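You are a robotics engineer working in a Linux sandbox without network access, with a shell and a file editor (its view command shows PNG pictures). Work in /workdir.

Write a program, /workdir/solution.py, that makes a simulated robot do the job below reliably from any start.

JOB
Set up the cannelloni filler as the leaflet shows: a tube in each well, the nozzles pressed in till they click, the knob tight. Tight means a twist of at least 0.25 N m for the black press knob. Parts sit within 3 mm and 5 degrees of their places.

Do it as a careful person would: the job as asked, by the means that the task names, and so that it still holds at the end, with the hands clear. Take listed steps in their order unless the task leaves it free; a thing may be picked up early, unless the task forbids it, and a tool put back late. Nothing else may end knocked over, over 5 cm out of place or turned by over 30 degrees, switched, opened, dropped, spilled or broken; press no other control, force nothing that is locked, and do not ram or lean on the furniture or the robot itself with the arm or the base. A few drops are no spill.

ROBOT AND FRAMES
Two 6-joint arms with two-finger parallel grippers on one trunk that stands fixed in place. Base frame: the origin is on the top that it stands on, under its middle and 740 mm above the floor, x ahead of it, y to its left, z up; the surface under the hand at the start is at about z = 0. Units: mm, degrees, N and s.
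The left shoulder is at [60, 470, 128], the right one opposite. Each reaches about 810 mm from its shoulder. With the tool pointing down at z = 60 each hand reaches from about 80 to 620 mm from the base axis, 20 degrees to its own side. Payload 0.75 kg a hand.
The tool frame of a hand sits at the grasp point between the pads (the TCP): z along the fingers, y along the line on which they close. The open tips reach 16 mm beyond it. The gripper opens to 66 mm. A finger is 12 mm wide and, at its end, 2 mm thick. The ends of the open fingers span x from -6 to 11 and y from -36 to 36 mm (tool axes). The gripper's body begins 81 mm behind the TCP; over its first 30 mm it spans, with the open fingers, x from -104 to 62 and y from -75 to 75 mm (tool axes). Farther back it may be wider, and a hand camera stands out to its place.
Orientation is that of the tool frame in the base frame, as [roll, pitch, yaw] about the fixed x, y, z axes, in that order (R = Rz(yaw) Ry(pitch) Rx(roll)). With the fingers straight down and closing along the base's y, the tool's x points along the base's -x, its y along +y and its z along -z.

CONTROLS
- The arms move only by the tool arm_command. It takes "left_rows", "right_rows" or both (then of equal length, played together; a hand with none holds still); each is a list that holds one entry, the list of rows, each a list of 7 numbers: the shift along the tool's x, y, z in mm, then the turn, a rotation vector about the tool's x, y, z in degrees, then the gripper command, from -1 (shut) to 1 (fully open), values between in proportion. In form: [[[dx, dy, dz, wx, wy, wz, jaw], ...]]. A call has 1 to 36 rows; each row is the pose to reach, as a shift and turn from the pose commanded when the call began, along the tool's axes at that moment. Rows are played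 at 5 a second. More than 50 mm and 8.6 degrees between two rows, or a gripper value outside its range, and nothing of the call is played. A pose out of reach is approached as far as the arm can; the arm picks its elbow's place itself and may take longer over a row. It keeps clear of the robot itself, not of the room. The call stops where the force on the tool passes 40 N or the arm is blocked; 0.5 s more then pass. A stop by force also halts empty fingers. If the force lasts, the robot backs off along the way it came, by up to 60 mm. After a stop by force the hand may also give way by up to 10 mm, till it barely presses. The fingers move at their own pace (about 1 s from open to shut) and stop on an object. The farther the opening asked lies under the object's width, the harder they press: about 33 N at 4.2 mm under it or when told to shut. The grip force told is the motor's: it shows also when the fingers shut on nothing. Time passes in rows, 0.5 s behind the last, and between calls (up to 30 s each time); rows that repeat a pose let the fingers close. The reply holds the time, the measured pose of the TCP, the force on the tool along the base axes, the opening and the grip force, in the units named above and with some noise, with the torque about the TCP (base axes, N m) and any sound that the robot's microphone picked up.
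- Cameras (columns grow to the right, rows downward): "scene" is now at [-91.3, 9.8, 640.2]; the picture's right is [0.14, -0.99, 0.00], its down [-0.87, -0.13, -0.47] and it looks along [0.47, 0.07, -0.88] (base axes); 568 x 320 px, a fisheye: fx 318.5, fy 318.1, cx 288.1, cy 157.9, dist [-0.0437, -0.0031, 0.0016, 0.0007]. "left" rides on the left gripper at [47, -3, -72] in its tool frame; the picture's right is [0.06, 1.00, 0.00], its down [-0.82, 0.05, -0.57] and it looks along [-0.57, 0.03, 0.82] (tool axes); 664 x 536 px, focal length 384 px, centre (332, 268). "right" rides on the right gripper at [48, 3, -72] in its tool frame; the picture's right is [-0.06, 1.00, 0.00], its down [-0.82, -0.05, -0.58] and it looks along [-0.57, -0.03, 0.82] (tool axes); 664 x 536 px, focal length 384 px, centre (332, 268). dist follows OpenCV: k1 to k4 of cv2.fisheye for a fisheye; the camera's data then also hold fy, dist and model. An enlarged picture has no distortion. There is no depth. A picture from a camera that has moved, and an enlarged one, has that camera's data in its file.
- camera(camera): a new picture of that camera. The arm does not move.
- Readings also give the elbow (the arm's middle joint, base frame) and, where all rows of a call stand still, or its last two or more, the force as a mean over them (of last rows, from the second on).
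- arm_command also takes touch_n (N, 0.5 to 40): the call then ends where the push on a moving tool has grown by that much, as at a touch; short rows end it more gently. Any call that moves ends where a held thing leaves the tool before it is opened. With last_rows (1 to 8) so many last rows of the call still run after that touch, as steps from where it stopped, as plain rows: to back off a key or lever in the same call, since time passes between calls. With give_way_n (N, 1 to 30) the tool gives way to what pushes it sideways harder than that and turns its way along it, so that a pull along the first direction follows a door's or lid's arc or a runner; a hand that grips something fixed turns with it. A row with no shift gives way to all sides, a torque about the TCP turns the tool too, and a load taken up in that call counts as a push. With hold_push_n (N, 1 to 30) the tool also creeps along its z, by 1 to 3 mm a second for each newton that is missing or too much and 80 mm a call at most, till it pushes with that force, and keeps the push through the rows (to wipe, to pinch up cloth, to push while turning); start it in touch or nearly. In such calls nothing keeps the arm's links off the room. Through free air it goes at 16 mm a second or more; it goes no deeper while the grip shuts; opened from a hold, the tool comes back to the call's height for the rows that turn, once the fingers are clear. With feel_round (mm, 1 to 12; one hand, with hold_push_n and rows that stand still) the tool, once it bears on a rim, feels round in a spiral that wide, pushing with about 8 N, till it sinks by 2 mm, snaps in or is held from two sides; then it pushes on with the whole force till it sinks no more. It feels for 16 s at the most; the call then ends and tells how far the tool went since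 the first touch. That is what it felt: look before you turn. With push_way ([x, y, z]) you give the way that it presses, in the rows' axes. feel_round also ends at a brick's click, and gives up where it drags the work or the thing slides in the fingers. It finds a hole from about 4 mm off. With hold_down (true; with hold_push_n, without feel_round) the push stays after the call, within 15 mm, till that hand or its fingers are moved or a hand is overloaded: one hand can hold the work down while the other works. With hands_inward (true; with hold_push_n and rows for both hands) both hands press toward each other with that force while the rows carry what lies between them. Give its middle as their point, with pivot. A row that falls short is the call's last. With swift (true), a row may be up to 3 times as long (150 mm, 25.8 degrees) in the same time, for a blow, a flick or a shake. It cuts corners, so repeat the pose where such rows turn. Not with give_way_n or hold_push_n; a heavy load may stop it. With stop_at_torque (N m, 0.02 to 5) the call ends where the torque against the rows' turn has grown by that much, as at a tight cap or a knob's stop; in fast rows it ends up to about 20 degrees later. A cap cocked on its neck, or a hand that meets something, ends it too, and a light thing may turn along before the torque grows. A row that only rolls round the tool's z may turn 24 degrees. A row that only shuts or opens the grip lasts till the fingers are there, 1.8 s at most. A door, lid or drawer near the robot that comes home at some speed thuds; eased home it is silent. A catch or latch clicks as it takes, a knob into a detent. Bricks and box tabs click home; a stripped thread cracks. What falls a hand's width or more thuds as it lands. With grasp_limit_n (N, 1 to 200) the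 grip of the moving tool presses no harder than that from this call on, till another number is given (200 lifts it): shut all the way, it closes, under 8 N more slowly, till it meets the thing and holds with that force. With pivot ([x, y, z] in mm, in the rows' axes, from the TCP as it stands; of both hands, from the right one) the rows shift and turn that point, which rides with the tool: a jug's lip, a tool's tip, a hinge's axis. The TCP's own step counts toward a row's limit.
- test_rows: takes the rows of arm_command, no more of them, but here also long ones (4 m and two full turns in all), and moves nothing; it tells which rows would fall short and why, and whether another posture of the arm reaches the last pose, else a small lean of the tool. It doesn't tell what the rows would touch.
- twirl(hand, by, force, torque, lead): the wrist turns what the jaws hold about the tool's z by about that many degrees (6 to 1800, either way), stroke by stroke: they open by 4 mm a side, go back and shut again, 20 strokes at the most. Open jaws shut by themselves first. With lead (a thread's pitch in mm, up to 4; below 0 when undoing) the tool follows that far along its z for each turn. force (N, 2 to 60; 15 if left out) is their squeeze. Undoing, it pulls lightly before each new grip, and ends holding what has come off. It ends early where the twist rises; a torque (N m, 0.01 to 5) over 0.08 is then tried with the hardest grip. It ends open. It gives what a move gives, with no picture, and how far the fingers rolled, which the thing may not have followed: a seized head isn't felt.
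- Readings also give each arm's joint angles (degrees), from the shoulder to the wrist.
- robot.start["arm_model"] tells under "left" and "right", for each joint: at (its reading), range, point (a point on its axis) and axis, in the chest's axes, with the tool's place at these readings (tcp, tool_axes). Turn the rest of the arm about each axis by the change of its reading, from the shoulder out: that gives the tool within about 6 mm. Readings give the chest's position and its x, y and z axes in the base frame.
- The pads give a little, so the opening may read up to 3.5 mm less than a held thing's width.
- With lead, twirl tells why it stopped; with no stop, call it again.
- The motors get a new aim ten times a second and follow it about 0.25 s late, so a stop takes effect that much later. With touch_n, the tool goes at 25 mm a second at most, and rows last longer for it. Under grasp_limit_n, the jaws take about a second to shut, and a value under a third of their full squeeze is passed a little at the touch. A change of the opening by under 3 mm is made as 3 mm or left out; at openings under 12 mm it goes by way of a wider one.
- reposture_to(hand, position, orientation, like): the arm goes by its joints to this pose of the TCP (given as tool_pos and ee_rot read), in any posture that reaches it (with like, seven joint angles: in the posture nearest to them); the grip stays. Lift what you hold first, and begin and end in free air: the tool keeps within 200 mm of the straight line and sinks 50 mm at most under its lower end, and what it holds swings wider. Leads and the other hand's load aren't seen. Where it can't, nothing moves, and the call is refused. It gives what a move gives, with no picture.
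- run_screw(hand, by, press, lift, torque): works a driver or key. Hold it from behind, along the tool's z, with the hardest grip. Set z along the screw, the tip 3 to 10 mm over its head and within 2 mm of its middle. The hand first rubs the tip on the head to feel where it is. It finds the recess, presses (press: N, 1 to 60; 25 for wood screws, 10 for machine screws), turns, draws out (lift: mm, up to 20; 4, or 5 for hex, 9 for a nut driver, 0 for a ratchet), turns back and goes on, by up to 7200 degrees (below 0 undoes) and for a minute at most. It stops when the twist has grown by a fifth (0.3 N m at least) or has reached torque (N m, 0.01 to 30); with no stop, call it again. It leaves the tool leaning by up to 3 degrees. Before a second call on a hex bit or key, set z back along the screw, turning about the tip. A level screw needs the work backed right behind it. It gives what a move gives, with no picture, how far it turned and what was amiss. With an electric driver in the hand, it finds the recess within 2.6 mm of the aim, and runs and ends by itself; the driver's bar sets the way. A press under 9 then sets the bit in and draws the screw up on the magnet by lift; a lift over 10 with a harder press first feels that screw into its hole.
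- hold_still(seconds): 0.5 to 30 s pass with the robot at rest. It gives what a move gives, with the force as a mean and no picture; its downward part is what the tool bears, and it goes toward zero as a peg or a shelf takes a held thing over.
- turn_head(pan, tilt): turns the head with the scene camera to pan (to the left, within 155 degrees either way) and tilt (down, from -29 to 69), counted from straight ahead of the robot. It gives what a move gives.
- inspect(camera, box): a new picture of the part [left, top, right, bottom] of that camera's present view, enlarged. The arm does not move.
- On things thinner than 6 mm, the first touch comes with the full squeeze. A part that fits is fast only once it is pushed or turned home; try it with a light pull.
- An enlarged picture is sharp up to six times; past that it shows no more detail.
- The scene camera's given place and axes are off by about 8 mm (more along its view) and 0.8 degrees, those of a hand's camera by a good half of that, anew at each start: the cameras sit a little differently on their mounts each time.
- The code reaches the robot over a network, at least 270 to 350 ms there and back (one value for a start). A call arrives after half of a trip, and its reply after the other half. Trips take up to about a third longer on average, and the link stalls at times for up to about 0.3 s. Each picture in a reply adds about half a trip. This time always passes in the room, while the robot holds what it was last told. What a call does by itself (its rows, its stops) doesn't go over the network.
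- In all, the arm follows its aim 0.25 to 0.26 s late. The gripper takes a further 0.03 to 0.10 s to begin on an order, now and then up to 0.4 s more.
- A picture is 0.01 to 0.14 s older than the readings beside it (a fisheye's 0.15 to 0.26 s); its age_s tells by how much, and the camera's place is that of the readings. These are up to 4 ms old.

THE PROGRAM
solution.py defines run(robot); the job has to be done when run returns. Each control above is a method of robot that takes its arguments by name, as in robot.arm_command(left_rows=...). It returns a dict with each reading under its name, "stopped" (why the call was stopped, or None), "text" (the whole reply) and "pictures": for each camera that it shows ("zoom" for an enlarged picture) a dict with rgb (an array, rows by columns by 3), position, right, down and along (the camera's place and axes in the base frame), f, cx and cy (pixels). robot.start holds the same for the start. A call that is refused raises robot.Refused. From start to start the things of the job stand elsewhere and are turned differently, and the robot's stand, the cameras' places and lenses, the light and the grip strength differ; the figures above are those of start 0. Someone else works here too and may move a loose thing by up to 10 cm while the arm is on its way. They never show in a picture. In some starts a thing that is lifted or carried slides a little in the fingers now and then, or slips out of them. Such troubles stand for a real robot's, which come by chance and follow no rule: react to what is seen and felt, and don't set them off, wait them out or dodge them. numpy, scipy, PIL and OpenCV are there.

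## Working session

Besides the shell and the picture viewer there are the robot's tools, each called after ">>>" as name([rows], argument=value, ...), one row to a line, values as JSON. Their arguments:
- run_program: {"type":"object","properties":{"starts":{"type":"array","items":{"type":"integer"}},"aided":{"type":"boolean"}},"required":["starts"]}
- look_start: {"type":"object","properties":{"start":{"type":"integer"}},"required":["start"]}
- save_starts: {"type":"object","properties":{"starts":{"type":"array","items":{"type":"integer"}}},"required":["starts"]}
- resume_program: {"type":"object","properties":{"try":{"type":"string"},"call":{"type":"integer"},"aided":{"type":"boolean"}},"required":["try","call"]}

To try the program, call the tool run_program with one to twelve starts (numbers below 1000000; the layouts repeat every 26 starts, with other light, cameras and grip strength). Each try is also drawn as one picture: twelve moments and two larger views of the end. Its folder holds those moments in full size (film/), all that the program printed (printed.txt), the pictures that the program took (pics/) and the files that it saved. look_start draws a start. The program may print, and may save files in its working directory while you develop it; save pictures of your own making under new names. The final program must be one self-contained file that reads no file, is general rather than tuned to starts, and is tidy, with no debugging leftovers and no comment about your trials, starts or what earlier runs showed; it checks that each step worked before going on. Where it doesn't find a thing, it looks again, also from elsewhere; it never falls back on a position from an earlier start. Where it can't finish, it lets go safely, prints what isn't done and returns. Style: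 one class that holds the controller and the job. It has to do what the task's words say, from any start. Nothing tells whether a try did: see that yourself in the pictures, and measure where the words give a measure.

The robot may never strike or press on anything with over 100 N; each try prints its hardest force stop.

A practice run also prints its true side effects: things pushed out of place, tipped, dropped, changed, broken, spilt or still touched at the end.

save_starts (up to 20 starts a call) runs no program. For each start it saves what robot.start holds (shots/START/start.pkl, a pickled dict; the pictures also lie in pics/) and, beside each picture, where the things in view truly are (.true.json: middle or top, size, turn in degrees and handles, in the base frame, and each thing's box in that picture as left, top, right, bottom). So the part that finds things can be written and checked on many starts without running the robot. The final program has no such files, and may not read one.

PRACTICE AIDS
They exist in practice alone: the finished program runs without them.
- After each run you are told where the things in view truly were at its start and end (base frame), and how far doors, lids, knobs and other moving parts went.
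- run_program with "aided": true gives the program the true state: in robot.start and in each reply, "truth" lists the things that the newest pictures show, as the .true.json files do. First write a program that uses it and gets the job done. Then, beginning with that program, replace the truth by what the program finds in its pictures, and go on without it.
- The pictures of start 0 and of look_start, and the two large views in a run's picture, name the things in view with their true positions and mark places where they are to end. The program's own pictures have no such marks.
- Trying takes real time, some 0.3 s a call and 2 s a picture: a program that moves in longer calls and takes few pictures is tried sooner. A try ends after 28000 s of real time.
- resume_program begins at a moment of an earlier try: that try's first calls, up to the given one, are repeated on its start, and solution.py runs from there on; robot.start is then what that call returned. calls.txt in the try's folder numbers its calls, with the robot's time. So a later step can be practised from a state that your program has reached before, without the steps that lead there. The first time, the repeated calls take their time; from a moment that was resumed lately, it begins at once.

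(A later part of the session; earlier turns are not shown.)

```bash
cd /workdir && cat src/3_arm.py; sed -n 262,276p src/5_job.py
```

```text
# ---- The job.

STEPS = ('tube', 'sleeve', 'disc', 'nozzle', 'barrel', 'piston', 'knob')

# height, aside: where the pads hold the part. width: its width there. slack: how much wider the
# fingers open for it. tilts: leans of the hand from the part's axis, the best first. force: of the grip.
# on: the part that its place is measured from. seat: the height of its foot in that place (the knob's:
# where its thread begins). entry: the height at which it meets what guides it there.
PARTS = {
    'tube': Record(height=76, aside=0, width=28, slack=16, tilts=(30, 22, 38, 45, 12, 55, -50), force=7,
                   on='base', seat=14, entry=WELL_TOP),
    'sleeve': Record(height=87, aside=0, width=28, slack=16, tilts=(45, 50, 40, 56), force=15,
                     on='base', seat=14, entry=ROD_TOP),
    'disc': Record(height=21, aside=0, width=32, slack=18, tilts=(30, 24, 35, 18, 42, -25, -35), force=200,
                   on='base', seat=110, entry=ROD_TOP),
    'nozzle': Record(height=38.5, aside=0, width=24, slack=14, tilts=(33, 39, 45, 52, -52), force=200,
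                     on='disc', seat=90, entry=118),
    'barrel': Record(height=42, aside=69, width=4.2, slack=22, tilts=(10, 0, 20, -10, 30), force=200,
                     on='disc', seat=118, entry=125),
    'piston': Record(height=31, aside=0, width=30, slack=18, tilts=(25, 18, 32, 10, 40, -20, -30), force=200,
                     on='base', seat=140, entry=ROD_TOP),
    'knob': Record(height=12, aside=0, width=40, slack=16, tilts=(18, 10, 26, 0, -15), force=200,
                   on='piston', seat=187, entry=ROD_TOP),
}
RELAY_TILTS = (77, 62, -77, -62, 90, -90, 45, 30, 15, 0, -15, 110, 130)
AZIMUTHS = np.arange(0, 360, 10.0)

# The joints give by SAG (degrees per N m, and at no load) and stick within FRICTION of their aim.
SAG = np.array([[0, 0.16, 0, 0.84, 0, 0], [0, 0, 0.45, 0, 0, 0]])
FRICTION = np.array([[0, 0.07, 0, 0, 0, 0], [0.12, 0.24, 0.33, 0.18, 0.26, 0.2]])
COMPLIANCE = np.array([0.25, 0.27, 0.27, 0.7, 0.3, 4.0])  # degrees per N m of a push
PARKED = np.array([9.0, -5.0, 82.0, 0.0, 103.0, 9.0])
STANDOFF = 45.0
STROKE = 300.0  # of the wrist, in turning the knob
KNOB_DOWN = 180.0  # the height of the knob's foot on the piston
KNOB_TWIST = 0.48  # N m as read, which leaves 0.25 N m well exceeded after the wrist's friction


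def cheapest(plans):
    return min(filter(None, plans), key=lambda plan: plan.cost, default=None)


class Filler:
    """The controller of both arms, and the job that they do."""

    def __init__(self, robot):
        self.robot, self.reply = robot, robot.start
        self.arms = [Record(hand=hand, offset=np.zeros(6), stand=np.zeros(3), mount=CAMERA_MOUNT[hand], bias=np.zeros(6),
                            way=np.zeros(6), order=None, goal=None, known=False, opening=FULL_OPENING, held=None, grip=None)
                     for hand in SIDE]
        self.things = []
        self.base = self.first_base = None
        self.table = np.array([-60.0, 700.0, -700.0, 700.0])
        self.head_error = np.eye(4)
        self.evidence = []
        self.mirages = []
        self.snags = []
        self.sounds = ''
        self.ready = self.tight = False
        for arm in self.arms:
            self.guess_order(arm)

    # ---- Where an arm is.

    def reading(self, arm):
        """The joint angles that the motors tell."""
        pose = shift(*self.reply[arm.hand + '_tool_pos'])
        pose[:3, :3] = Rotation.from_euler('xyz', self.reply[arm.hand + '_ee_rot'], degrees=True).as_matrix()
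        return backward(arm.hand, pose)

    def joints(self, arm):
        return self.reading(arm) + arm.offset

    def tool(self, arm, q=None):
        return shift(*arm.stand) @ forward(arm.hand, self.joints(arm) if q is None else q)

    def solve(self, arm, tool, least=0.0):
        return backward(arm.hand, shift(*-arm.stand) @ tool, least)

    def width(self, arm):
        return self.reply[arm.hand + '_grip_width']

    # ---- Moving an arm.

    def order_for(self, arm, q, way):
        """The joint angles to ask for, so that soft, sticky joints that come that way end at q."""
        load = gravity_load(arm.hand, q)
        return q - arm.offset - SAG[0] * load - SAG[1] + way * (FRICTION[0] * abs(load) + FRICTION[1])

    def guess_order(self, arm):
        """Takes up the commanded pose from the readings, when it isn't known."""
        arm.goal, arm.way, arm.bias, arm.known = self.joints(arm), np.zeros(6), np.zeros(6), False
        arm.order = self.order_for(arm, arm.goal, arm.way)

    def restate_order(self, arm):
        """Makes the commanded pose known again, with the elbow bent the usual way."""
        pose = forward(arm.hand, arm.order)
        angles = Rotation.from_matrix(pose[:3, :3]).as_euler('xyz', degrees=True)
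        self.reply = self.robot.reposture_to(hand=arm.hand, position=pose[:3, 3].tolist(), orientation=angles.tolist(),
                                             like=np.insert(arm.order, 2, 0).tolist())
        arm.known = True

    def trim(self, arm):
        """Counts the next moves from where the arm has come to rest, not from where it was sent."""
        arm.goal = self.joints(arm)
        arm.bias = arm.order - self.order_for(arm, arm.goal, arm.way)

    def relax(self, arm):
        """Sets the order in the middle of the joints' friction, so that jolts leave the arm where it is."""
        arm.goal, arm.way, arm.bias = self.joints(arm), np.zeros(6), np.zeros(6)
        self.send(arm, np.linspace(arm.order, self.order_for(arm, arm.goal, arm.way), 3)[1:])

    def send(self, arm, orders, **options):
        """Plays joint orders as rows. A stop that wasn't asked for, or a lost part, is a setback."""
        jaw = 2 * arm.opening / FULL_OPENING - 1
        orders = np.vstack([arm.order, orders])
        poses = forward(arm.hand, orders)
        steps = untwist(inverse(poses[:-1]) @ poses[1:])
        most = np.where(np.diff(orders[:, :5], axis=0).any(1), 8, 22)
        pieces = 1 + np.maximum(norm(steps[:, :3], axis=1) / 47, norm(steps[:, 3:], axis=1) / most).astype(int)
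        orders = np.vstack([np.linspace(a, b, n + 1)[1:] for a, b, n in zip(orders, orders[1:], pieces)])
        for part in np.array_split(orders, 1 + (len(orders) - 1) // 36):
            steps = untwist(inverse(forward(arm.hand, arm.order)) @ forward(arm.hand, part)).round(4)
            rows = [step + [jaw] for step in steps.tolist()]
            self.reply = self.robot.arm_command(**{arm.hand + '_rows': [rows]}, **options)
            arm.order = part[-1]
            self.sounds += self.reply.get('heard') or ''
            if self.reply['stopped']:
                self.guess_order(arm)
                if 'torque grew' in self.reply['stopped']:
                    return
                raise RuntimeError('the %s arm was stopped: %s' % (arm.hand, self.reply['stopped']))
            if 'out of reach' in self.reply['text']:
                self.guess_order(arm)
                raise RuntimeError('the %s arm does not reach so far' % arm.hand)
            if self.reply[arm.hand + '_joint angles'][3] < STRAIGHT - 2:
                self.restate_order(arm)
            if arm.held and not self.holds(arm, arm.held):
                raise RuntimeError('the %s slipped out' % arm.held.kind)

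    def holds(self, arm, thing):
        width = PARTS[thing.kind].width
        return max(width - 7, 0.6) < self.width(arm) < width + 4

    def follow(self, arm, waypoints, pace, **options):
        """Goes through joint waypoints at about pace mm a row, starting and ending gently."""
        dense = through(np.vstack([arm.goal, waypoints]), 24 if len(np.atleast_2d(waypoints)) < 6 else 3)
        poses = forward(arm.hand, dense)
        steps = untwist(inverse(poses[:-1]) @ poses[1:])
        effort = np.max([norm(steps[:, :3], axis=1), 6 * norm(steps[:, 3:], axis=1), 4 * abs(np.diff(dense, axis=0)).max(1)], 0)
        effort *= np.interp(dense[1:, 2], [24, 36], [max(pace / 14, 1), 1])
        effort = np.r_[0, np.cumsum(effort + 1e-9)]
        count = int(np.ceil(effort[-1] / pace)) + 2
        speeds = np.minimum(np.minimum(np.arange(1, count + 1) / 1.5, np.arange(count, 0, -1) / 2.5), 1)
        marks = np.cumsum(speeds) / speeds.sum() * effort[-1]
        path = np.stack([np.interp(marks, effort, joint) for joint in dense.T], -1)
        ways = []
        for q in path:
            arm.way = np.where(abs(q - arm.goal) > 1e-3, np.sign(q - arm.goal), arm.way)
            arm.goal = q
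            ways.append(arm.way)
        self.send(arm, self.order_for(arm, path, np.array(ways)) + arm.bias, **options)

    def glide(self, arm, tool, pace=12.0, **options):
        """Moves the tool in a straight line."""
        start = self.tool(arm, arm.goal)
        path = self.solve(arm, start @ twist(np.linspace(0, 1, 9)[1:, None] * untwist(inverse(start) @ tool)), 17)
        self.follow(arm, np.clip(path - arm.offset, *(JOINT_RANGE + [-3, 3]).T) + arm.offset, pace, **options)

    def slopes(self, arm, point, q):
        """A point of the tool frame, and how many mm a degree of each joint moves it."""
        places = apply(self.tool(arm, q + 0.01 * np.eye(7, 6, -1)), point)
        return places[0], (places[1:] - places[0]) / 0.01

    def nudge(self, arm, point, target, pace=4.0, **options):
        """Brings a point of the tool frame to the target with the wrist left still: it moves in jumps."""
        q = arm.goal.copy()
        for _ in range(3):
            place, slopes = self.slopes(arm, point, q)
            q[:3] += np.linalg.solve(slopes[:3].T, target - place).clip(-6, 6)
            q[2] = max(q[2], 16 + arm.offset[2])
        self.follow(arm, np.where(abs(q - arm.goal) > [0.02, 0.06, 0.03, 1, 1, 1], q, arm.goal), pace, **options)

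    def wiggle(self, arm, point, size=3.5):
        """Takes a point of the tool frame to and fro on the level. It doesn't circle, which would turn the parts below."""
        phases = np.radians(np.arange(0, 361, 10))[:, None]
        path = np.tile(arm.goal, (len(phases), 1))
        path[:, :3] += size * np.sin([2, 3] * phases) @ inverse(self.slopes(arm, point, arm.goal)[1][:3])[:2]
        path[:, 2] = path[:, 2].clip(16 + arm.offset[2])
        self.follow(arm, path, 2.5)

    def push(self, arm, point, force, rest):
        """Adds to the joint order of rest what makes a blocked point of the tool frame push with that force."""
        torque = np.degrees(self.slopes(arm, point, arm.goal)[1]) @ force / 1000
        self.send(arm, np.linspace(arm.order, rest + COMPLIANCE * torque, 5)[1:])

    def settle(self, arm, point, target, across=0.7, along=1.5):
        """Nudges a point of the tool frame until it is within so many mm of the target, sideways and in height."""
        for _ in range(6):
            self.trim(arm)
            error = target - apply(self.tool(arm), point)
            if norm(error[:2]) < across and abs(error[Z]) < along:
                break
            self.nudge(arm, point, target - [0, 0, error[Z] * (abs(error[Z]) < along / 2)])
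            across *= 1.1

    def set_jaws(self, arm, opening, **options):
        arm.opening = opening
        self.send(arm, np.tile(arm.order, (3, 1)), **options)

    # ---- Keeping clear of things.

    def robot_parts(self, arms):
        """The (shape, pose) pairs of the robot's stand and of the given arms, which are parked."""
        parts = [(HEAD_POLE, np.eye(4))] + [(ARM_BASE, shift(*shoulder(hand)[:2])) for hand in SIDE]
        for arm in arms:
            parts += zip(ARM_LINKS, links(arm.hand, PARKED + arm.offset))
        return parts

    def clearance(self, arm, q, opening, loaded=False):
        """For each set of joint angles: the least gap of the arm (and its load) to all else, and the hand's lowest point."""
        _, fore, _, tool = (shift(*arm.stand) @ link for link in links(arm.hand, q))
        balls = hand_balls(opening)
        count = len(balls)
        if loaded:
            skin = apply(inverse(arm.grip), arm.held.shape.skin)
            balls = np.vstack([balls, np.c_[skin, np.zeros(len(skin))]])
        points = np.concatenate([apply(tool, balls[:, :3]), apply(fore, [(0, 0, z) for z in range(60, 300, 40)])], 1)
        radii = np.r_[balls[:, 3], np.full(6, 36.0)]
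        heights = points[..., Z] - radii
        walls = np.minimum(self.table[1] - points[..., X], np.minimum(points[..., Y] - self.table[2], self.table[3] + 60 - points[..., Y]))
        gap = np.minimum(heights, walls - radii).min(1).clip(None, 30)
        obstacles = [(thing.shape, thing.pose) for thing in self.things if thing is not arm.held]
        obstacles.append((SHOULDER_ZONE, shift(*shoulder(arm.hand)[:2])))
        low, high = points.min(1) - 60, points.max(1) + 60
        for shape, pose in obstacles + self.robot_parts([other for other in self.arms if other is not arm]):
            skin = apply(pose, shape.skin)
            near = np.flatnonzero((gap > -5) & (low < skin.max(0)).all(1) & (high > skin.min(0)).all(1))
            outside = np.maximum(skin.min(0) - points[near], points[near] - skin.max(0)).max(2) - radii
            which, ball = np.nonzero(outside < gap[near, None])
            if len(which):
                np.minimum.at(gap, near[which], distance(shape, apply(inverse(pose), points[near[which], ball])) - radii[ball])
        return gap, heights[:, :count].min(1)

    def raised(self, arm, q, height):
        if not height:
            return q
        q = self.solve(arm, shift(z=height) @ self.tool(arm, q), 38)
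        return np.clip(q - arm.offset, *JOINT_RANGE.T) + arm.offset

    def detours(self, arm, start, end):
        """Lists of joint waypoints between two postures: the plain ones first, then ever more roundabout ones."""
        dice = np.random.default_rng(0)

        def stray(q, spread):
            return self.raised(arm, q + spread * dice.normal(size=6) * [12, 8, 12, 15, 15, 25], spread * dice.uniform(40, 200))
        lifts = sorted(((a, b) for a in (0, 35, 80, 140, 220) for b in (0, 35, 80, 140, 220)), key=sum)
        plain = [[self.raised(arm, start, a), self.raised(arm, end, b)] for a, b in lifts]
        yield from plain
        for a, b in plain * 3:
            yield [a, stray((a + b) / 2, 1), b]
            yield [a, stray((a + b) / 2, 1), stray(end, 0.4)]
            yield [stray(start, 0.4), stray((a + b) / 2, 1), b]

    def route(self, arm, end, opening):
        """Joint waypoints to the end that keep well clear of all things and above the loose ones."""
        start = arm.goal
        loose = [apply(thing.pose, thing.shape.skin)[:, Z].max() for thing in self.things
                 if thing.kind in PARTS and not thing.placed and thing is not arm.held]
        floor = max(loose + [45]) + 20
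        end_gaps, end_heights = self.clearance(arm, np.array([start, end]), opening, bool(arm.held))
        best = (-np.inf, None)
        for vias in self.detours(arm, start, end):
            waypoints = np.array([start, *vias, end])
            path = through(waypoints, 16)
            gaps, heights = self.clearance(arm, path, opening, bool(arm.held))
            along = np.r_[0, np.cumsum(4 * norm(np.diff(path, axis=0), axis=1))]
            from_ends = np.array([along, along[-1] - along])
            wanted = np.minimum((end_gaps[:, None] - 2 + 0.12 * from_ends).min(0), 22)
            above = np.minimum((end_heights[:, None] - 4 + 0.4 * from_ends).min(0), floor)
            spare = min((gaps - wanted).min(), 0.3 * (heights - above).min())
            if gaps.min() > min(end_gaps.min() - 2.5, 5) and spare > best[0]:
                best = (spare, waypoints[1:])
            if best[0] >= 0:
                break
        if best[1] is None:
            raise RuntimeError('no free way for the %s arm' % arm.hand)
        return best[1]

    def travel(self, arm, end, opening=None):
        """Takes an arm to the joint angles by a free way, after parking the other one."""
        for other in self.arms:
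            if other is not arm:
                self.park(other)
        self.cross(arm, end, opening)

    def cross(self, arm, end, opening=None):
        arm.goal, arm.bias = self.joints(arm), np.zeros(6)
        waypoints = self.route(arm, end, self.width(arm) if arm.held else max(arm.opening, opening or 0))
        arm.opening = opening or arm.opening
        self.follow(arm, waypoints, 40.0)
        if not arm.known:
            self.restate_order(arm)

    def parked(self, arm):
        return abs(self.reading(arm) - PARKED).max() < 3

    def park(self, arm):
        if not self.parked(arm):
            self.cross(arm, PARKED + arm.offset)
    def put(self, arm, slot):
        """Fits the held part into its place."""
        thing = arm.held
        kind, part = thing.kind, PARTS[thing.kind]
        anchor, hover = self.slots(kind)[0], self.hover(kind)
        spins = turn(Z, np.arange(0, 360, 60 if kind == 'disc' else 5.0))
        slot = self.best_spin(arm, anchor.pose, slot @ spins)
        self.travel(arm, self.solve(arm, shift(z=hover) @ anchor.pose @ slot @ arm.grip, 17))
        self.sounds = ''
        for attempt in range(6):
            view = self.hand_view(arm)
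            self.measure_grip(arm, view)
            seen = self.measure_anchor(view, anchor)
            seat = shift(*apply(turn(Z, 100 * attempt), [0.5 * attempt * (attempt > 1), 0, 0])) @ seen @ slot
            gate = shift(z=part.entry - part.seat + 5) @ seat
```

```bash
cd /workdir && cat src/2_vision.py
```

```text
# ---- Vision: fitting the shapes' edges to the edges in a picture.

def make_view(picture, pose, blockers=()):
    """A picture with the camera's pose, and the (shape, pose) pairs that may hide things in it."""
    rgb = np.ascontiguousarray(picture['rgb'][..., :3])
    hue, saturation, value = cv2.split(cv2.cvtColor(cv2.GaussianBlur(rgb, (0, 0), 0.8), cv2.COLOR_RGB2HSV))
    green = (hue > 36) & (hue < 85) & (saturation > 45)
    red = ((hue < 9) | (hue > 168)) & (saturation > 120) & (value > 45)
    blue = (hue > 100) & (hue < 125) & (saturation > 130) & (value > 45)
    level = np.median(value[green]) if green.any() else 128
    colours = {'green': green, 'red': red, 'blue': blue, 'black': (value < 0.45 * level) & ~red & ~(green & (value > 35)),
               'pale': ((value > 0.55 * level) | (hue < 32) & (saturation > 70) & (value > 25)) & ~green & ~red & ~blue}
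    return Record(rgb=rgb, image=cv2.GaussianBlur(rgb.astype(np.float32), (0, 0), 0.8), colours=colours, fields={},
                  f=picture['f'], centre=np.array([picture['cx'], picture['cy']]) - 0.5, pose=pose, blockers=list(blockers))


def project(view, points):
    """The pixels of points, and whether each lies in the picture."""
    local = (points - view.pose[:3, 3]) @ view.pose[:3, :3]
    pixels = local[..., :2] / np.maximum(local[..., 2:], 1) * view.f + view.centre
    return pixels, ((pixels > 3) & (pixels < np.array(view.rgb.shape[1::-1]) - 4)).all(-1) & (local[..., 2] > 10)


def in_sight(view, points):
    seen = project(view, points)[1]
    for shape, pose in view.blockers:
        if seen.any() and not getattr(shape, 'clear', False):
            back = inverse(pose)
            seen[seen] = ~hides(shape, apply(back, points[seen]), apply(back, view.pose[:3, 3]), 0.8)
    return seen


def has_colour(view, colour, points, spread=1):
    mask = cv2.dilate(view.colours[colour].view(np.uint8), np.ones((spread, spread), np.uint8))
    pixels, inside = project(view, points)
    column, row = np.moveaxis(np.where(inside[..., None], pixels, 0).round().astype(int), -1, 0)
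    return (mask[row, column] > 0) & inside


def outline(view, shape, pose):
    """Points with tangents, in the shape's frame, along those of its edges that the view shows."""
    eye = apply(inverse(pose), view.pose[:3, 3])
    edges = [shape.edges]
    for x, y, z0, r0, z1, r1 in shape.cones:
        cosine = (r0 + (r1 - r0) / (z1 - z0) * (eye[Z] - z0)) / max(np.hypot(eye[X] - x, eye[Y] - y), 1e-6)
        for side in (-1, 1) if abs(cosine) < 0.95 else ():
            a = np.arctan2(eye[Y] - y, eye[X] - x) + side * np.arccos(cosine)
            ends = [(x + r * np.cos(a), y + r * np.sin(a), z) for z, r in ((z0, r0), (z1, r1))]
            edges.append(line(*ends, int(np.clip((z1 - z0) / 2.5, 3, 24))))
    edges = np.vstack(edges)
    if shape.solids.size and not getattr(shape, 'clear', False) or len(shape.hulls) == 1:
        edges = edges[~hides(shape, edges[:, :3], eye, -0.3)]
    return edges[in_sight(view, apply(pose, edges[:, :3]))]


def edge_field(view, coarseness):
    """The direction of the edges, as a double angle, in a picture made so many times smaller."""
    if coarseness not in view.fields:
        small = cv2.resize(view.image, None, fx=1 / coarseness, fy=1 / coarseness, interpolation=cv2.INTER_AREA)
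        gx, gy = (cv2.Sobel(small, cv2.CV_32F, *axis) / 8 for axis in ((1, 0), (0, 1)))
        field = np.dstack([(gx * gx - gy * gy).sum(2), 2 * (gx * gy).sum(2)]) / ((gx * gx + gy * gy).sum(2) + 40)[..., None]
        view.fields[coarseness] = np.pad(cv2.GaussianBlur(field, (0, 0), 1.0), ((1, 1), (1, 1), (0, 0)))
    return view.fields[coarseness]


def rate(view, shape, poses, blur):
    """How well the picture's edges run along the shape's, to within blur mm, for many like poses."""
    edges = outline(view, shape, poses[0])
    if len(edges) < 12:
        return np.zeros(len(poses))
    edges = edges[np.linspace(0, len(edges) - 1, min(len(edges), 110)).astype(int)].astype(np.float32)
    poses = (inverse(view.pose) @ poses).astype(np.float32)
    points, tangents = apply(poses, edges[:, :3]), edges[:, 3:] @ poses[:, :3, :3].swapaxes(1, 2)
    coarseness = 2 ** (max(0, round(2 * np.log2(blur * view.f / max(points[0, :, Z].mean(), 30) / 1.5))) / 2)
    field = edge_field(view, coarseness)
    rays = points[..., :2] / np.maximum(points[..., 2:], 1)
    dx, dy = np.moveaxis(tangents[..., :2] - rays * tangents[..., 2:], -1, 0)
    cells = ((rays * view.f + view.centre + 0.5) / coarseness + 1).astype(int)
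    found = field[cells[..., 1].clip(0, field.shape[0] - 1), cells[..., 0].clip(0, field.shape[1] - 1)]
    return ((found[..., 0] * (dy * dy - dx * dx) - 2 * found[..., 1] * dx * dy) / (dx * dx + dy * dy + 1e-9)).mean(1)


def nearest_edges(view, pixels, normals, reach):
    """How far along each normal the likeliest edge lies, and whether there is one."""
    steps = np.arange(-reach - 1, reach + 1.01, 0.5)
    profile = 0
    for aside in (-1.5, 0, 1.5):
        at = pixels[:, None] + steps[:, None] * normals[:, None] + aside * normals[:, None, ::-1] * [-1, 1]
        profile = profile + cv2.remap(view.image, at.astype(np.float32), None, cv2.INTER_LINEAR,
                                      borderMode=cv2.BORDER_REPLICATE) / 3
    slope, steps = norm(profile[:, 2:] - profile[:, :-2], axis=2), steps[1:-1]
    middle = slope[:, 1:-1]
    peaks = (middle >= slope[:, 2:]) & (middle > slope[:, :-2]) & (middle > 3.5)
    merit = peaks * np.minimum(middle, 25) * np.exp(-0.5 * (steps[1:-1] / (0.8 * reach)) ** 2)
    best, each = merit.argmax(1) + 1, np.arange(len(pixels))
    a, b, c = (slope[each, best + k] for k in (-1, 0, 1))
    return steps[best] + 0.25 * (a - c) / np.minimum(a - 2 * b + c, -1e-6), merit.max(1) > 0


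def refine(view, shape, guess, frame, sigma, start=np.zeros(6), reaches=(8, 6, 5, 4, 3, 3, 2, 2)):
    """Fits a pose that differs from the guess by about sigma along and about the axes of the frame."""
    change, weight, rest = np.array(start, float), 1 / np.square(sigma), inverse(frame) @ guess
    fit = Record(pose=guess, share=0.0, count=0, merit=0.0, change=change, information=np.zeros((6, 6)))
    for reach in reaches:
        moved = frame @ twist(change)
        pose = moved @ rest
        edges = outline(view, shape, pose)
        if len(edges) < 12:
            return fit
        points = apply(pose, edges[:, :3])
        pixels = project(view, points)[0]
        normals = (project(view, points + 0.1 * edges[:, 3:] @ pose[:3, :3].T)[0] - pixels)[:, ::-1] * [1, -1]
        normals /= norm(normals, axis=1, keepdims=True) + 1e-9
        offsets, found = nearest_edges(view, pixels, normals, reach)
        trust = found * np.clip(1 - (offsets / reach) ** 2, 0, 1) ** 2
        depth = (points - view.pose[:3, 3]) @ view.pose[:3, Z]
        pull = np.c_[normals * view.f, -(normals * (pixels - view.centre)).sum(1)] @ view.pose[:3, :3].T / depth[:, None]

        def slopes(axes, origin):
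            return np.c_[pull @ axes, np.radians(np.cross(points - origin, pull)) @ axes]
        j = slopes(frame[:3, :3], moved[:3, 3])
        change += np.linalg.solve(j.T @ (j * trust[:, None]) + np.diag(weight), j.T @ (trust * offsets) - weight * change)
    j, hits = slopes(pose[:3, :3], pose[:3, 3]), found & (abs(offsets) < 1.2)
    return Record(pose=frame @ twist(change) @ rest, share=hits.mean(), count=hits.sum(), change=change,
                  merit=hits.sum() - 0.5 * (~hits).sum() - weight @ change ** 2, information=j.T @ (j * trust[:, None]))


def locate(view, shape, guess, frame, sigma, blur=2.0, tries=2500):
    """As refine, after a search through many poses round the guess."""
    noise = np.random.default_rng(0).normal(size=(tries, 6)) * sigma
    noise[0] = 0
    rest = inverse(frame) @ guess
    scores = rate(view, shape, frame @ twist(noise) @ rest, blur)
    starts = []
    for seed in noise[np.argsort(-scores)[:8]]:
        near = seed + 0.2 * noise[:tries // 12]
        scores = rate(view, shape, frame @ twist(near) @ rest, blur / 2)
        starts.append((scores.max(), near[scores.argmax()]))
    starts = [np.zeros(6)] + [start for _, start in sorted(starts, key=lambda pair: -pair[0])[:4]]
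    return max((refine(view, shape, guess, frame, sigma, start) for start in starts), key=lambda fit: fit.merit)


def resting(shape, rest, yaw=0.0):
    """The pose of a shape that lies on the table over the origin."""
    return shift(z=rest[1]) @ turn(Z, yaw) @ turn(Y, rest[0]) @ shift(*-shape.middle)


def sightings(view, shape, rests, area, yaws=None):
    """Fits of the shape where it most likely lies on the table within the area, each with a quality."""
    spacing = 3.0 if shape.radius < 60 else 5.0
    spots = np.stack(np.meshgrid(np.arange(*area[:2], spacing), np.arange(*area[2:], spacing), [0.0]), -1).reshape(-1, 3)
    scored = []
    for rest in rests:
        period = {0: shape.spin, 180: shape.spin, 90: 180}.get(rest[0], 360)
        hub = np.array([0, 0, rest[1]]) if rest[0] else apply(resting(shape, rest), shape.marks[0])
        spread = 2 * int(view.f * (spacing + shape.spin / 8) / norm(view.pose[:3, 3])) + 3
        likely = spots[has_colour(view, shape.colour, spots + hub, spread)] if shape.radius < 60 else spots[project(view, spots)[1]]
        for yaw in np.arange(0, max(period, 1), 120 * spacing / shape.radius) if yaws is None else yaws:
            pose = resting(shape, rest, yaw)
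            marks = apply(pose, shape.marks)
            near = likely[has_colour(view, shape.colour, likely[:, None] + marks[::len(marks) // 2], 5).any(1)]
            share = has_colour(view, shape.colour, near[:, None] + marks, 5).mean(1)
            keep = share > max(0.45, 0.7 * share.max(initial=0) if shape.count == 1 else 0)
            near, share = near[keep], share[keep]
            cells = (near[:, :2] // 90) @ [1, 1000]
            for cell in np.unique(cells):
                order = np.flatnonzero(cells == cell)
                order = order[np.argsort(-share[order], kind='stable')][:300]
                poses = shift(*near[order].T) @ pose
                scores = rate(view, shape, poses, 0.7 * spacing) * share[order]
                scored += [(scores[i], poses[i]) for i in np.argsort(-scores)[:10] if scores[i] > 0.15]
    fits, taken = [], []
    for _, pose in sorted(scored, key=lambda pair: -pair[0]):
        middle = apply(pose, shape.middle)
        if len(fits) < shape.count + 3 and all(norm(middle - other) > 14 for other in taken):
            taken.append(middle)
            fits.append(refine(view, shape, pose, shift(*middle), [4, 4, 0.5, 0.2, 0.2, 10], reaches=(5, 4, 3, 3, 2, 2)))
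            fits[-1].quality = quality(view, shape, fits[-1])
    return fits


def quality(view, shape, fit):
    """From 0 to 1: how well the picture's edges and colours bear a fit out."""
    marks = apply(fit.pose, shape.marks)
    marks = marks[in_sight(view, marks)]
    colour = has_colour(view, shape.colour, marks, 3).mean() if len(marks) else 0.5
    return fit.share * colour * rate(view, shape, fit.pose[None], 0.3)[0].clip(0) ** 0.5 * min(1, fit.count / 25)


def convincing(shape):
    """The quality that a fit needs; nothing else on the table is red."""
    return 0.33 if shape.colour == 'red' else 0.45


def unexplained(view, shape):
    """The pixels of the shape's colour, less those of large known things that could be mistaken for it."""
    mask = view.colours[shape.colour].astype(np.uint8)
    for other, pose in view.blockers:
        if getattr(other, 'colour', None) == shape.colour and min(shape.radius, other.radius) > 60 and not getattr(other, 'clear', False):
            pixels = project(view, apply(pose, other.skin))[0].clip(-3000, 3000)
            cv2.fillConvexPoly(mask, cv2.convexHull(pixels.astype(np.int32)), 0)
    return mask > 0
```

```bash
cd /workdir && cat src/1_geometry.py; cat dev/build.sh; ls dev
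```

```text
"""Sets up the cannelloni filler as its leaflet shows.

The head camera finds the parts. Pictures of the filler's base calibrate both arms and their
cameras. Each part is then looked at from close by, picked up, measured in the grip, put in its
place and checked there. Lengths are in mm, angles in degrees, and poses are 4 x 4 matrices.
"""
from collections import Counter
from types import SimpleNamespace as Record

import cv2
import numpy as np
from scipy.spatial import ConvexHull
from scipy.spatial.transform import Rotation

X, Y, Z = 0, 1, 2
norm = np.linalg.norm


# ---- Poses. All of these also take stacks of their arguments.

def shift(x=0.0, y=0.0, z=0.0):
    offset = np.stack(np.broadcast_arrays(x, y, z), -1)
    pose = np.tile(np.eye(4), offset.shape[:-1] + (1, 1))
    pose[..., :3, 3] = offset
    return pose


def turn(axis, angle):
    angle = np.radians(np.asarray(angle, float))
    pose = np.tile(np.eye(4), angle.shape + (1, 1))
    i, j = (axis + 1) % 3, (axis + 2) % 3
    pose[..., i, i] = pose[..., j, j] = np.cos(angle)
    pose[..., j, i], pose[..., i, j] = np.sin(angle), -np.sin(angle)
    return pose


def inverse(pose):
    return np.linalg.inv(pose)


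def twist(vector):
    """The pose given by a shift and a rotation vector."""
    vector = np.array(vector, float)
    pose = shift(vector[..., 0], vector[..., 1], vector[..., 2])
    pose[..., :3, :3] = Rotation.from_rotvec(vector[..., 3:], degrees=True).as_matrix()
    return pose


def untwist(pose):
    rotation = Rotation.from_matrix(pose[..., :3, :3]).as_rotvec(degrees=True)
    return np.concatenate([pose[..., :3, 3], rotation], -1)


def apply(pose, points):
    moved = np.atleast_2d(points) @ pose[..., :3, :3].swapaxes(-1, -2) + pose[..., None, :3, 3]
    return moved if np.ndim(points) > 1 else moved[..., 0, :]


def tilt_of(pose):
    return np.degrees(np.arccos(np.clip(pose[..., 2, 2], -1, 1)))


# ---- The arms.

SIDE = {'left': -1.0, 'right': 1.0}
UPPER_ARM, FOREARM, HAND = np.array([59.6, 0.0, 300.0]), 300.0, 199.65
STRAIGHT = np.degrees(np.arctan2(UPPER_ARM[X], UPPER_ARM[Z]))  # the elbow's angle when the arm is stretched
JOINT_RANGE = np.array([[-100, 100], [-60, 68], [20, 165], [-110, 110], [15, 122], [-171, 171]], float)
CAMERA_MOUNT = {'left': twist([47.2, -2.3, -70.5, -28.15, -26.45, 83.65]),
                'right': twist([47.1, 3.7, -71.8, -26.9, -28.55, 90.2])}
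PAD = np.array([2.5, 0.0, 12.0])  # where the fingers touch what they hold, in the tool frame
AXLE = PAD * [0, 0, 1]  # the same place, on the axis of the wrist's last joint
FULL_OPENING = 66.0


def shoulder(hand):
    return np.array([60.0, -470.0 * SIDE[hand], 128.0])


def links(hand, q):
    """Poses of the upper arm, the forearm, the wrist and the tool at the joint angles q."""
    side = SIDE[hand]
    upper = shift(*shoulder(hand)) @ turn(Z, side * q[..., 0]) @ turn(Y, q[..., 1])
    fore = upper @ shift(*UPPER_ARM) @ turn(Y, q[..., 2])
    wrist = fore @ shift(z=FOREARM) @ turn(Z, side * q[..., 3]) @ turn(Y, q[..., 4])
    return upper, fore, wrist, wrist @ turn(Z, side * q[..., 5]) @ shift(z=HAND)


def forward(hand, q):
    return links(hand, q)[3]


def backward(hand, tool, least=0.0):
    """Joint angles for a pose of the tool. Out of reach, the arm points at it with the elbow at its least angle."""
    side, length = SIDE[hand], norm(UPPER_ARM)
    w = tool[..., :3, 3] - HAND * tool[..., :3, 2] - shoulder(hand)
    yaw = np.degrees(np.arctan2(w[..., 1], w[..., 0]))
    bend = np.arccos(np.clip(((w * w).sum(-1) - length ** 2 - FOREARM ** 2) / (2 * length * FOREARM), -1, 1))
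    bend = np.maximum(bend, np.radians(least - STRAIGHT))
    pitch = np.arctan2(np.hypot(w[..., 0], w[..., 1]), w[..., 2]) \
        - np.arctan2(FOREARM * np.sin(bend), length + FOREARM * np.cos(bend))
    q2, q3 = np.degrees(pitch) - STRAIGHT, np.degrees(bend) + STRAIGHT
    m = (turn(Z, yaw) @ turn(Y, q2 + q3)).swapaxes(-1, -2) @ tool
    q4 = np.degrees(np.arctan2(m[..., 1, 2], m[..., 0, 2]))
    q6 = np.degrees(np.arctan2(m[..., 2, 1], -m[..., 2, 0]))
    return np.stack([side * yaw, q2, q3, side * q4, tilt_of(m), side * q6], -1)


def joint_margin(q):
    return np.minimum(q - JOINT_RANGE[:, 0], JOINT_RANGE[:, 1] - q).min(-1)


def gravity_load(hand, q):
    """The torque (N m) that the arm's own weight puts on each joint."""
    def energy(q):
        upper, fore, wrist, _ = links(hand, q)
        return 9.81e-3 * (0.8 * apply(upper, 0.6 * UPPER_ARM) + 0.7 * apply(fore, [0, 0, 150])
                          + 0.8 * apply(wrist, [0, 0, 90]))[..., Z]
    q = q[..., None, :]
    return (energy(q - 0.5 * np.eye(6)) - energy(q + 0.5 * np.eye(6))) / np.radians(1)


# ---- Shapes. Each has edges for the cameras, and solids that hide things and can be hit.

def circle(r, z, x=0.0, y=0.0, lobe=0.0):
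    count = int(np.clip(2 * r, 24, 96)) if not lobe else 64
    a = (np.arange(count) + 0.5) * 2 * np.pi / count
    radius, slope = r + lobe * np.cos(8 * a), -8 * lobe * np.sin(8 * a)
    out, round_ = np.c_[np.cos(a), np.sin(a), 0 * a], np.c_[-np.sin(a), np.cos(a), 0 * a]
    return np.c_[[x, y, z] + radius[:, None] * out, round_ + (slope / radius)[:, None] * out]


def line(a, b, count):
    a, b = np.array(a, float), np.array(b, float)
    t = (np.arange(count)[:, None] + 0.5) / count
    return np.c_[a + t * (b - a), np.tile((b - a) / norm(b - a), (count, 1))]


def loop(corners, count):
    return np.vstack([line(a, b, count) for a, b in zip(corners, np.roll(corners, -1, 0))])


def six(r):
    return [(r * np.cos(k * np.pi / 3), r * np.sin(k * np.pi / 3)) for k in range(6)]


def box(x0, x1, y0, y1, z0, z1):
    return np.array([(x, y, z) for z in (z0, z1) for x, y in ((x0, y0), (x1, y0), (x1, y1), (x0, y1))], float)


def make_shape(edges=(), cones=(), solids=(), hulls=(), **traits):
    """cones: (x, y, z0, r0, z1, r1); solids: rings (x, y, r_in, r_out, z0, z1); hulls: their corners."""
    skin = [np.array(corners, float) for corners in hulls]
    for x, y, _, r, z0, z1 in solids:
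        heights = np.linspace(z0, z1, 2 + int((z1 - z0) / 20))
        skin += [circle(r, z, x, y)[::3, :3] for z in heights]
    skin = np.vstack(skin)
    middle = (skin.min(0) + skin.max(0)) / 2
    traits.setdefault('middle', np.array([0, 0, middle[Z]]))
    return Record(edges=np.vstack([np.zeros((0, 6)), *edges]), cones=cones, skin=skin, centre=middle,
                  radius=norm(skin - middle, axis=1).max(), solids=np.array(solids, float).reshape(-1, 6),
                  hulls=[np.unique(ConvexHull(c).equations.round(6), axis=0) for c in hulls], **traits)


def pipe(r_in, r_out, height, **traits):
    return make_shape([circle(r, z) for r in (r_in, r_out) for z in (0, height)],
                      [(0, 0, 0, r_out, height, r_out)], [(0, 0, r_in, r_out, 0, height)], **traits)


def distance(shape, points):
    """How far the points, given in the shape's frame, lie outside it."""
    x, y, r_in, r_out, z0, z1 = shape.solids.T[:, :, None]
    r = np.hypot(points[:, X] - x, points[:, Y] - y)
    across = np.maximum(r - r_out, np.where(r_in > 0, r_in - r, -r_out))
    along = np.maximum(z0 - points[:, Z], points[:, Z] - z1)
    gaps = np.where((across > 0) & (along > 0), np.hypot(across, along), np.maximum(across, along))
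    return np.vstack([gaps] + [(points @ h[:, :3].T + h[:, 3]).max(1) for h in shape.hulls]).min(0)


def hides(shape, points, eye, grow):
    """Which of the points the shape, grown a little, hides from the eye (all in its frame)."""
    ray = eye - points
    ray[abs(ray) < 1e-6] = 1e-6
    x, y, r_in, r_out, z0, z1 = shape.solids.T[:, :, None]
    a, b = (z0 - grow - points[:, Z]) / ray[:, Z], (z1 + grow - points[:, Z]) / ray[:, Z]
    t0, t1 = np.maximum(np.minimum(a, b), 0), np.minimum(np.maximum(a, b), 1)
    dx, dy = points[:, X] - x, points[:, Y] - y
    nearest = np.clip(-(dx * ray[:, X] + dy * ray[:, Y]) / (ray[:, X] ** 2 + ray[:, Y] ** 2), t0, t1)
    r0, r1, r_min = (np.hypot(dx + t * ray[:, X], dy + t * ray[:, Y]) for t in (t0, t1, nearest))
    hidden = ((t1 > t0) & (r_min < r_out + grow) & (np.maximum(r0, r1) > r_in - grow)).any(0)
    for planes in shape.hulls:
        speed = ray @ planes[:, :3].T
        t = (grow - planes[:, 3] - points @ planes[:, :3].T) / np.where(abs(speed) < 1e-9, 1e-9, speed)
        hidden |= np.where(speed < 0, t, 0).max(1).clip(0) < np.where(speed >= 0, t, 1).min(1).clip(None, 1)
    return hidden


FINGER_TIP = np.array([(x, y, 17) for x in (-3, 7.5) for y in (0, 2.5)]
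                      + [(x, y, -20) for x in (-16, 15) for y in (3.6, 18)])
FINGER_ROOT = np.vstack([FINGER_TIP[4:], [(x, y, z) for x, z in ((-33, -45), (27, -40), (-33, -70), (25, -70))
                                          for y in (5, 26)]])


def fingers(opening):
    edges, hulls = [], []
    for side in (-1, 1):
        def put(points):
            return (np.array(points) + [0, opening / 2, 0]) * [1, side, 1]
        edges += [line(*put([(7.15, 1.63, 17.93), (14.89, 17.82, -20)]), 24),
                  line(*put([(1.84, -0.1, 16.9), (-1.81, -0.13, 16.88)]), 6),
                  line(*put([(-2.79, -0.02, 15.77), (-15.79, 3.62, -20)]), 24)]
        hulls += [put(FINGER_TIP), put(FINGER_ROOT)]
    return make_shape(edges, hulls=hulls)


WELL_CIRCLE, WELL_TOP, ROD_TOP = 50.0, 30.0, 199.0


def nozzle_disc(filled=(), rim=True, **traits):
    """The disc with nozzles in the holes of these numbers. Behind the barrel its rim doesn't show."""
    edges = [circle(16, 30), loop([(x, y, 30) for x, y in six(8.3)], 4)] + rim * [circle(78, 0), circle(78, 15), circle(72, 15)]
    solids = [(0, 0, 7.2, 78, 0, 8), (0, 0, 72, 78, 0, 15), (0, 0, 7.2, 16, 0, 30)]
    for number, (x, y) in enumerate(six(WELL_CIRCLE)):
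        edges += [circle(12, 22, x, y), circle(8.3, 23, x, y)] if number in filled else [circle(8.35, 8, x, y)]
        solids += [(x, y, 8.3, 12, 8, 22.5)] * (number in filled)
    return make_shape(edges, rim * [(0, 0, 0, 78, 15, 78)], solids, **traits)


BLOCK = box(-46, 46, -67.5, 67.5, 0, 35)
SHEET = apply(turn(Y, 30.4), box(0, 4, -211.5, 211.5, 0, 302))

# colour: as the cameras see it. count: how many there are. spin: the turn about its axis after
# which it looks the same (0: any). rests: the ways it can lie, as the axis' tilt and the middle's height.
SHAPES = {
    'base': make_shape(
        [circle(r, WELL_TOP, x, y) for x, y in six(WELL_CIRCLE) for r in (16.4, 19.6)]
        + [circle(87.9, 14.1), circle(89.75, 11.5), circle(89.75, 1.9)],
        [(x, y, 19, 19.6, WELL_TOP, 19.6) for x, y in six(WELL_CIRCLE)],
        [(x, y, 16.4, 19.6, 14, WELL_TOP) for x, y in six(WELL_CIRCLE)]
        + [(0, 0, 0, 89.75, 1.9, 11.5), (0, 0, 0, 87.9, 1.9, 14.1), (0, 0, 0, 8, 14, 149), (0, 0, 0, 5, 149, ROD_TOP)],
        colour='blue', count=1, spin=60, rests=[(0, 20)], middle=np.array([0, 0, 20.0]),
        marks=np.array([(x, y, 26) for x, y in six(33) + six(67)])),
    'leaflet': make_shape(
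        [line(SHEET[0], SHEET[3], 60), line(SHEET[0], SHEET[4], 60), line(SHEET[3], SHEET[7], 60)],
        hulls=[np.vstack([SHEET, SHEET * [1, 1, 0]])], colour='pale', count=1, spin=360, rests=[(0, 0)],
        middle=np.zeros(3), marks=apply(turn(Y, 30.4), [(0, y, 20) for y in range(-195, 200, 30)])),
    'block': make_shape(
        [loop(BLOCK[4:], 16), loop(BLOCK[:4], 10)] + [circle(8.7, 35, x, y)[::2] for x in (-25, 25) for y in (-45.5, 0, 45.5)],
        hulls=[BLOCK], colour='pale', count=1, spin=180, rests=[(0, 17.5)],
        marks=np.array([(x, y, 35) for x in (-40, 0, 40) for y in (-60, -23, 23, 60)])),
    'disc': nozzle_disc(colour='pale', count=1, spin=60, rests=[(0, 15)], marks=np.array([(x, y, 8) for x, y in six(30) + six(68)])),
    'piston': make_shape(
        [circle(66, 0), circle(66, 8), circle(15, 40), circle(5.6, 40)], [(0, 0, 0, 66, 8, 66), (0, 0, 10, 15, 40, 15)],
        [(0, 0, 5.6, 66, 0, 8), (0, 0, 5.6, 15, 0, 40)], colour='blue', count=1, spin=0, rests=[(0, 20)],
        marks=np.array([(x, y, 8) for x, y in six(25) + six(58)])),
    'barrel': make_shape(
        [circle(r, z) for r, z in ((66.8, 55), (71, 55), (71, 0))], [], [(0, 0, 66.8, 71, 0, 55)],
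        colour='pale', count=1, spin=0, rests=[(0, 27.5), (90, 71)], marks=circle(69, 54)[::6, :3], clear=True),
    'tube': pipe(11.55, 14, 90, colour='pale', count=6, spin=0, rests=[(0, 45), (90, 14)],
                 marks=np.array([(x, y, z) for x, y in six(7)[::2] for z in (8, 30, 50, 70)])),
    'sleeve': pipe(8.7, 14, 96, colour='black', count=1, spin=0, rests=[(0, 48), (90, 14)],
                   marks=np.array([(x, y, z) for x, y in six(7)[::2] for z in (8, 35, 60, 88)])),
    'nozzle': make_shape(
        [circle(5.5, 0), circle(4.05, 0), circle(6, 28), circle(12, 28), circle(12, 42), circle(8.3, 43)],
        [(0, 0, 0, 5.5, 18, 8.2), (0, 0, 18, 8.2, 28, 8.2), (0, 0, 28, 12, 42, 12)],
        [(0, 0, 4.5, 5.5, 0, 9), (0, 0, 5.2, 6.8, 9, 18), (0, 0, 6, 8.2, 18, 28), (0, 0, 8.3, 12, 28, 42.5)],
        colour='red', count=6, spin=0, rests=[(77, 10.3), (180, 21.5)], middle=np.array([0, 0, 21.5]),
        marks=np.array([(x, y, z) for r, z in ((2, 4), (4, 14), (5, 24), (9, 36)) for x, y in six(r)[::2]])),
    'knob': make_shape(
        [circle(19.7, 19, lobe=1.1), circle(19.7, 5.3, lobe=1.1), circle(4.7, 19)], [],
        [(0, 0, 4.7, 19.5, 5.3, 19), (0, 0, 4.7, 10, 0, 5.3)], colour='black', count=1, spin=45, rests=[(0, 9.5)],
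        marks=np.array([(x, y, z) for x, y in six(13) for z in (8, 16)])),
}
ARM_BASE = make_shape(solids=[(0, 0, 0, 75, 0, 160), (0, 0, 0, 108, 0, 22)], hulls=[box(-220, 0, -60, 60, 0, 70)])
SHOULDER_ZONE = make_shape(solids=[(0, 0, 0, 102, 75, 215)])  # the robot keeps its hands out of it
ARM_LINKS = [make_shape(hulls=[box(*size)]) for size in
             ((-35, 75, -38, 38, -30, 335), (-35, 35, -35, 35, -30, 335), (-45, 45, -45, 45, 0, 70), (-130, 65, -80, 80, -135, 18))]
HEAD_POLE = make_shape(solids=[(0, 0, 0, 52, 0, 70)],
                       hulls=[np.vstack([box(-25, 25, -22, 22, 0, 1), box(-150, -85, -22, 22, 540, 541)])])


def stuffed(*size):
    """Balls (x, y, z, radius) that fill a box, with its corners."""
    corners = box(*size)
    r = np.ptp(corners, axis=0).min() / 2
    axes = [np.linspace(a + r, b - r, 1 + int(np.ceil((b - a - 2 * r) / (1.3 * r)))) for a, b in zip(size[::2], size[1::2])]
    centres = np.stack(np.meshgrid(*axes), -1).reshape(-1, 3)
    return np.vstack([np.c_[centres, np.full(len(centres), r)], np.c_[corners, np.zeros(8)]])


def hand_balls(opening):
    """The gripper with its camera and wrist as balls in the tool frame."""
    ends = [np.vstack([end, (end[:2] + end[2:]) / 2]) for end in (FINGER_TIP[:4], FINGER_TIP[4:])]
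    tip = np.vstack([ends[0] + t * (ends[1] - ends[0]) for t in (0, 0.15, 0.3, 0.5, 0.75, 1)] + [FINGER_ROOT[4:]])
    finger = np.vstack([np.c_[tip, np.zeros(len(tip))], [(x, 15, z, 11) for x in (-20, -3, 14) for z in (-40, -58)]])
    finger = finger + [0, opening / 2, 0, 0]
    return np.vstack([finger, finger * [1, -1, 1, 1], stuffed(-35, 27, -78, 78, -105, -72), stuffed(37, 62, -11, 11, -90, -66),
                      stuffed(-104, -35, -25, 25, -125, -81), stuffed(-130, -35, -25, 25, -145, -100),
                      [(-12, 0, z, 42) for z in (-125, -160, -200)]])


def through(waypoints, count):
    """Samples of the straight pieces between waypoints, count to a piece."""
    pieces = [np.linspace(a, b, count + 1)[1:] for a, b in zip(waypoints, waypoints[1:])]
    return np.vstack([waypoints[0], *pieces])
#!/bin/bash
# build.sh final | dev [run_dir call] ; EXTRA = python appended in dev builds
cd /workdir; cat src/[1-9]_*.py > solution.py
if [ "$1" = dev ]; then cat dev/tail.py >> solution.py
  if [ -n "$2" ]; then echo "RESUME = ('$2', $3)" >> solution.py; else echo "RESUME = None" >> solution.py; fi
  echo "$EXTRA" >> solution.py
fi
python -c "import ast;ast.parse(open('/workdir/solution.py').read())" && wc -l solution.py
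__pycache__
base.pkl
build.sh
calib.py
cases.py
ed.py
fing.py
fish.py
fitk.py
geo.py
gripcases.py
kin.py
lg.sh
off.py
ov.py
replay.py
show.py
sliptest.py
stiff.py
t.py
t2.py
tail.py
util.py
v5.pkl
yaw.py
```

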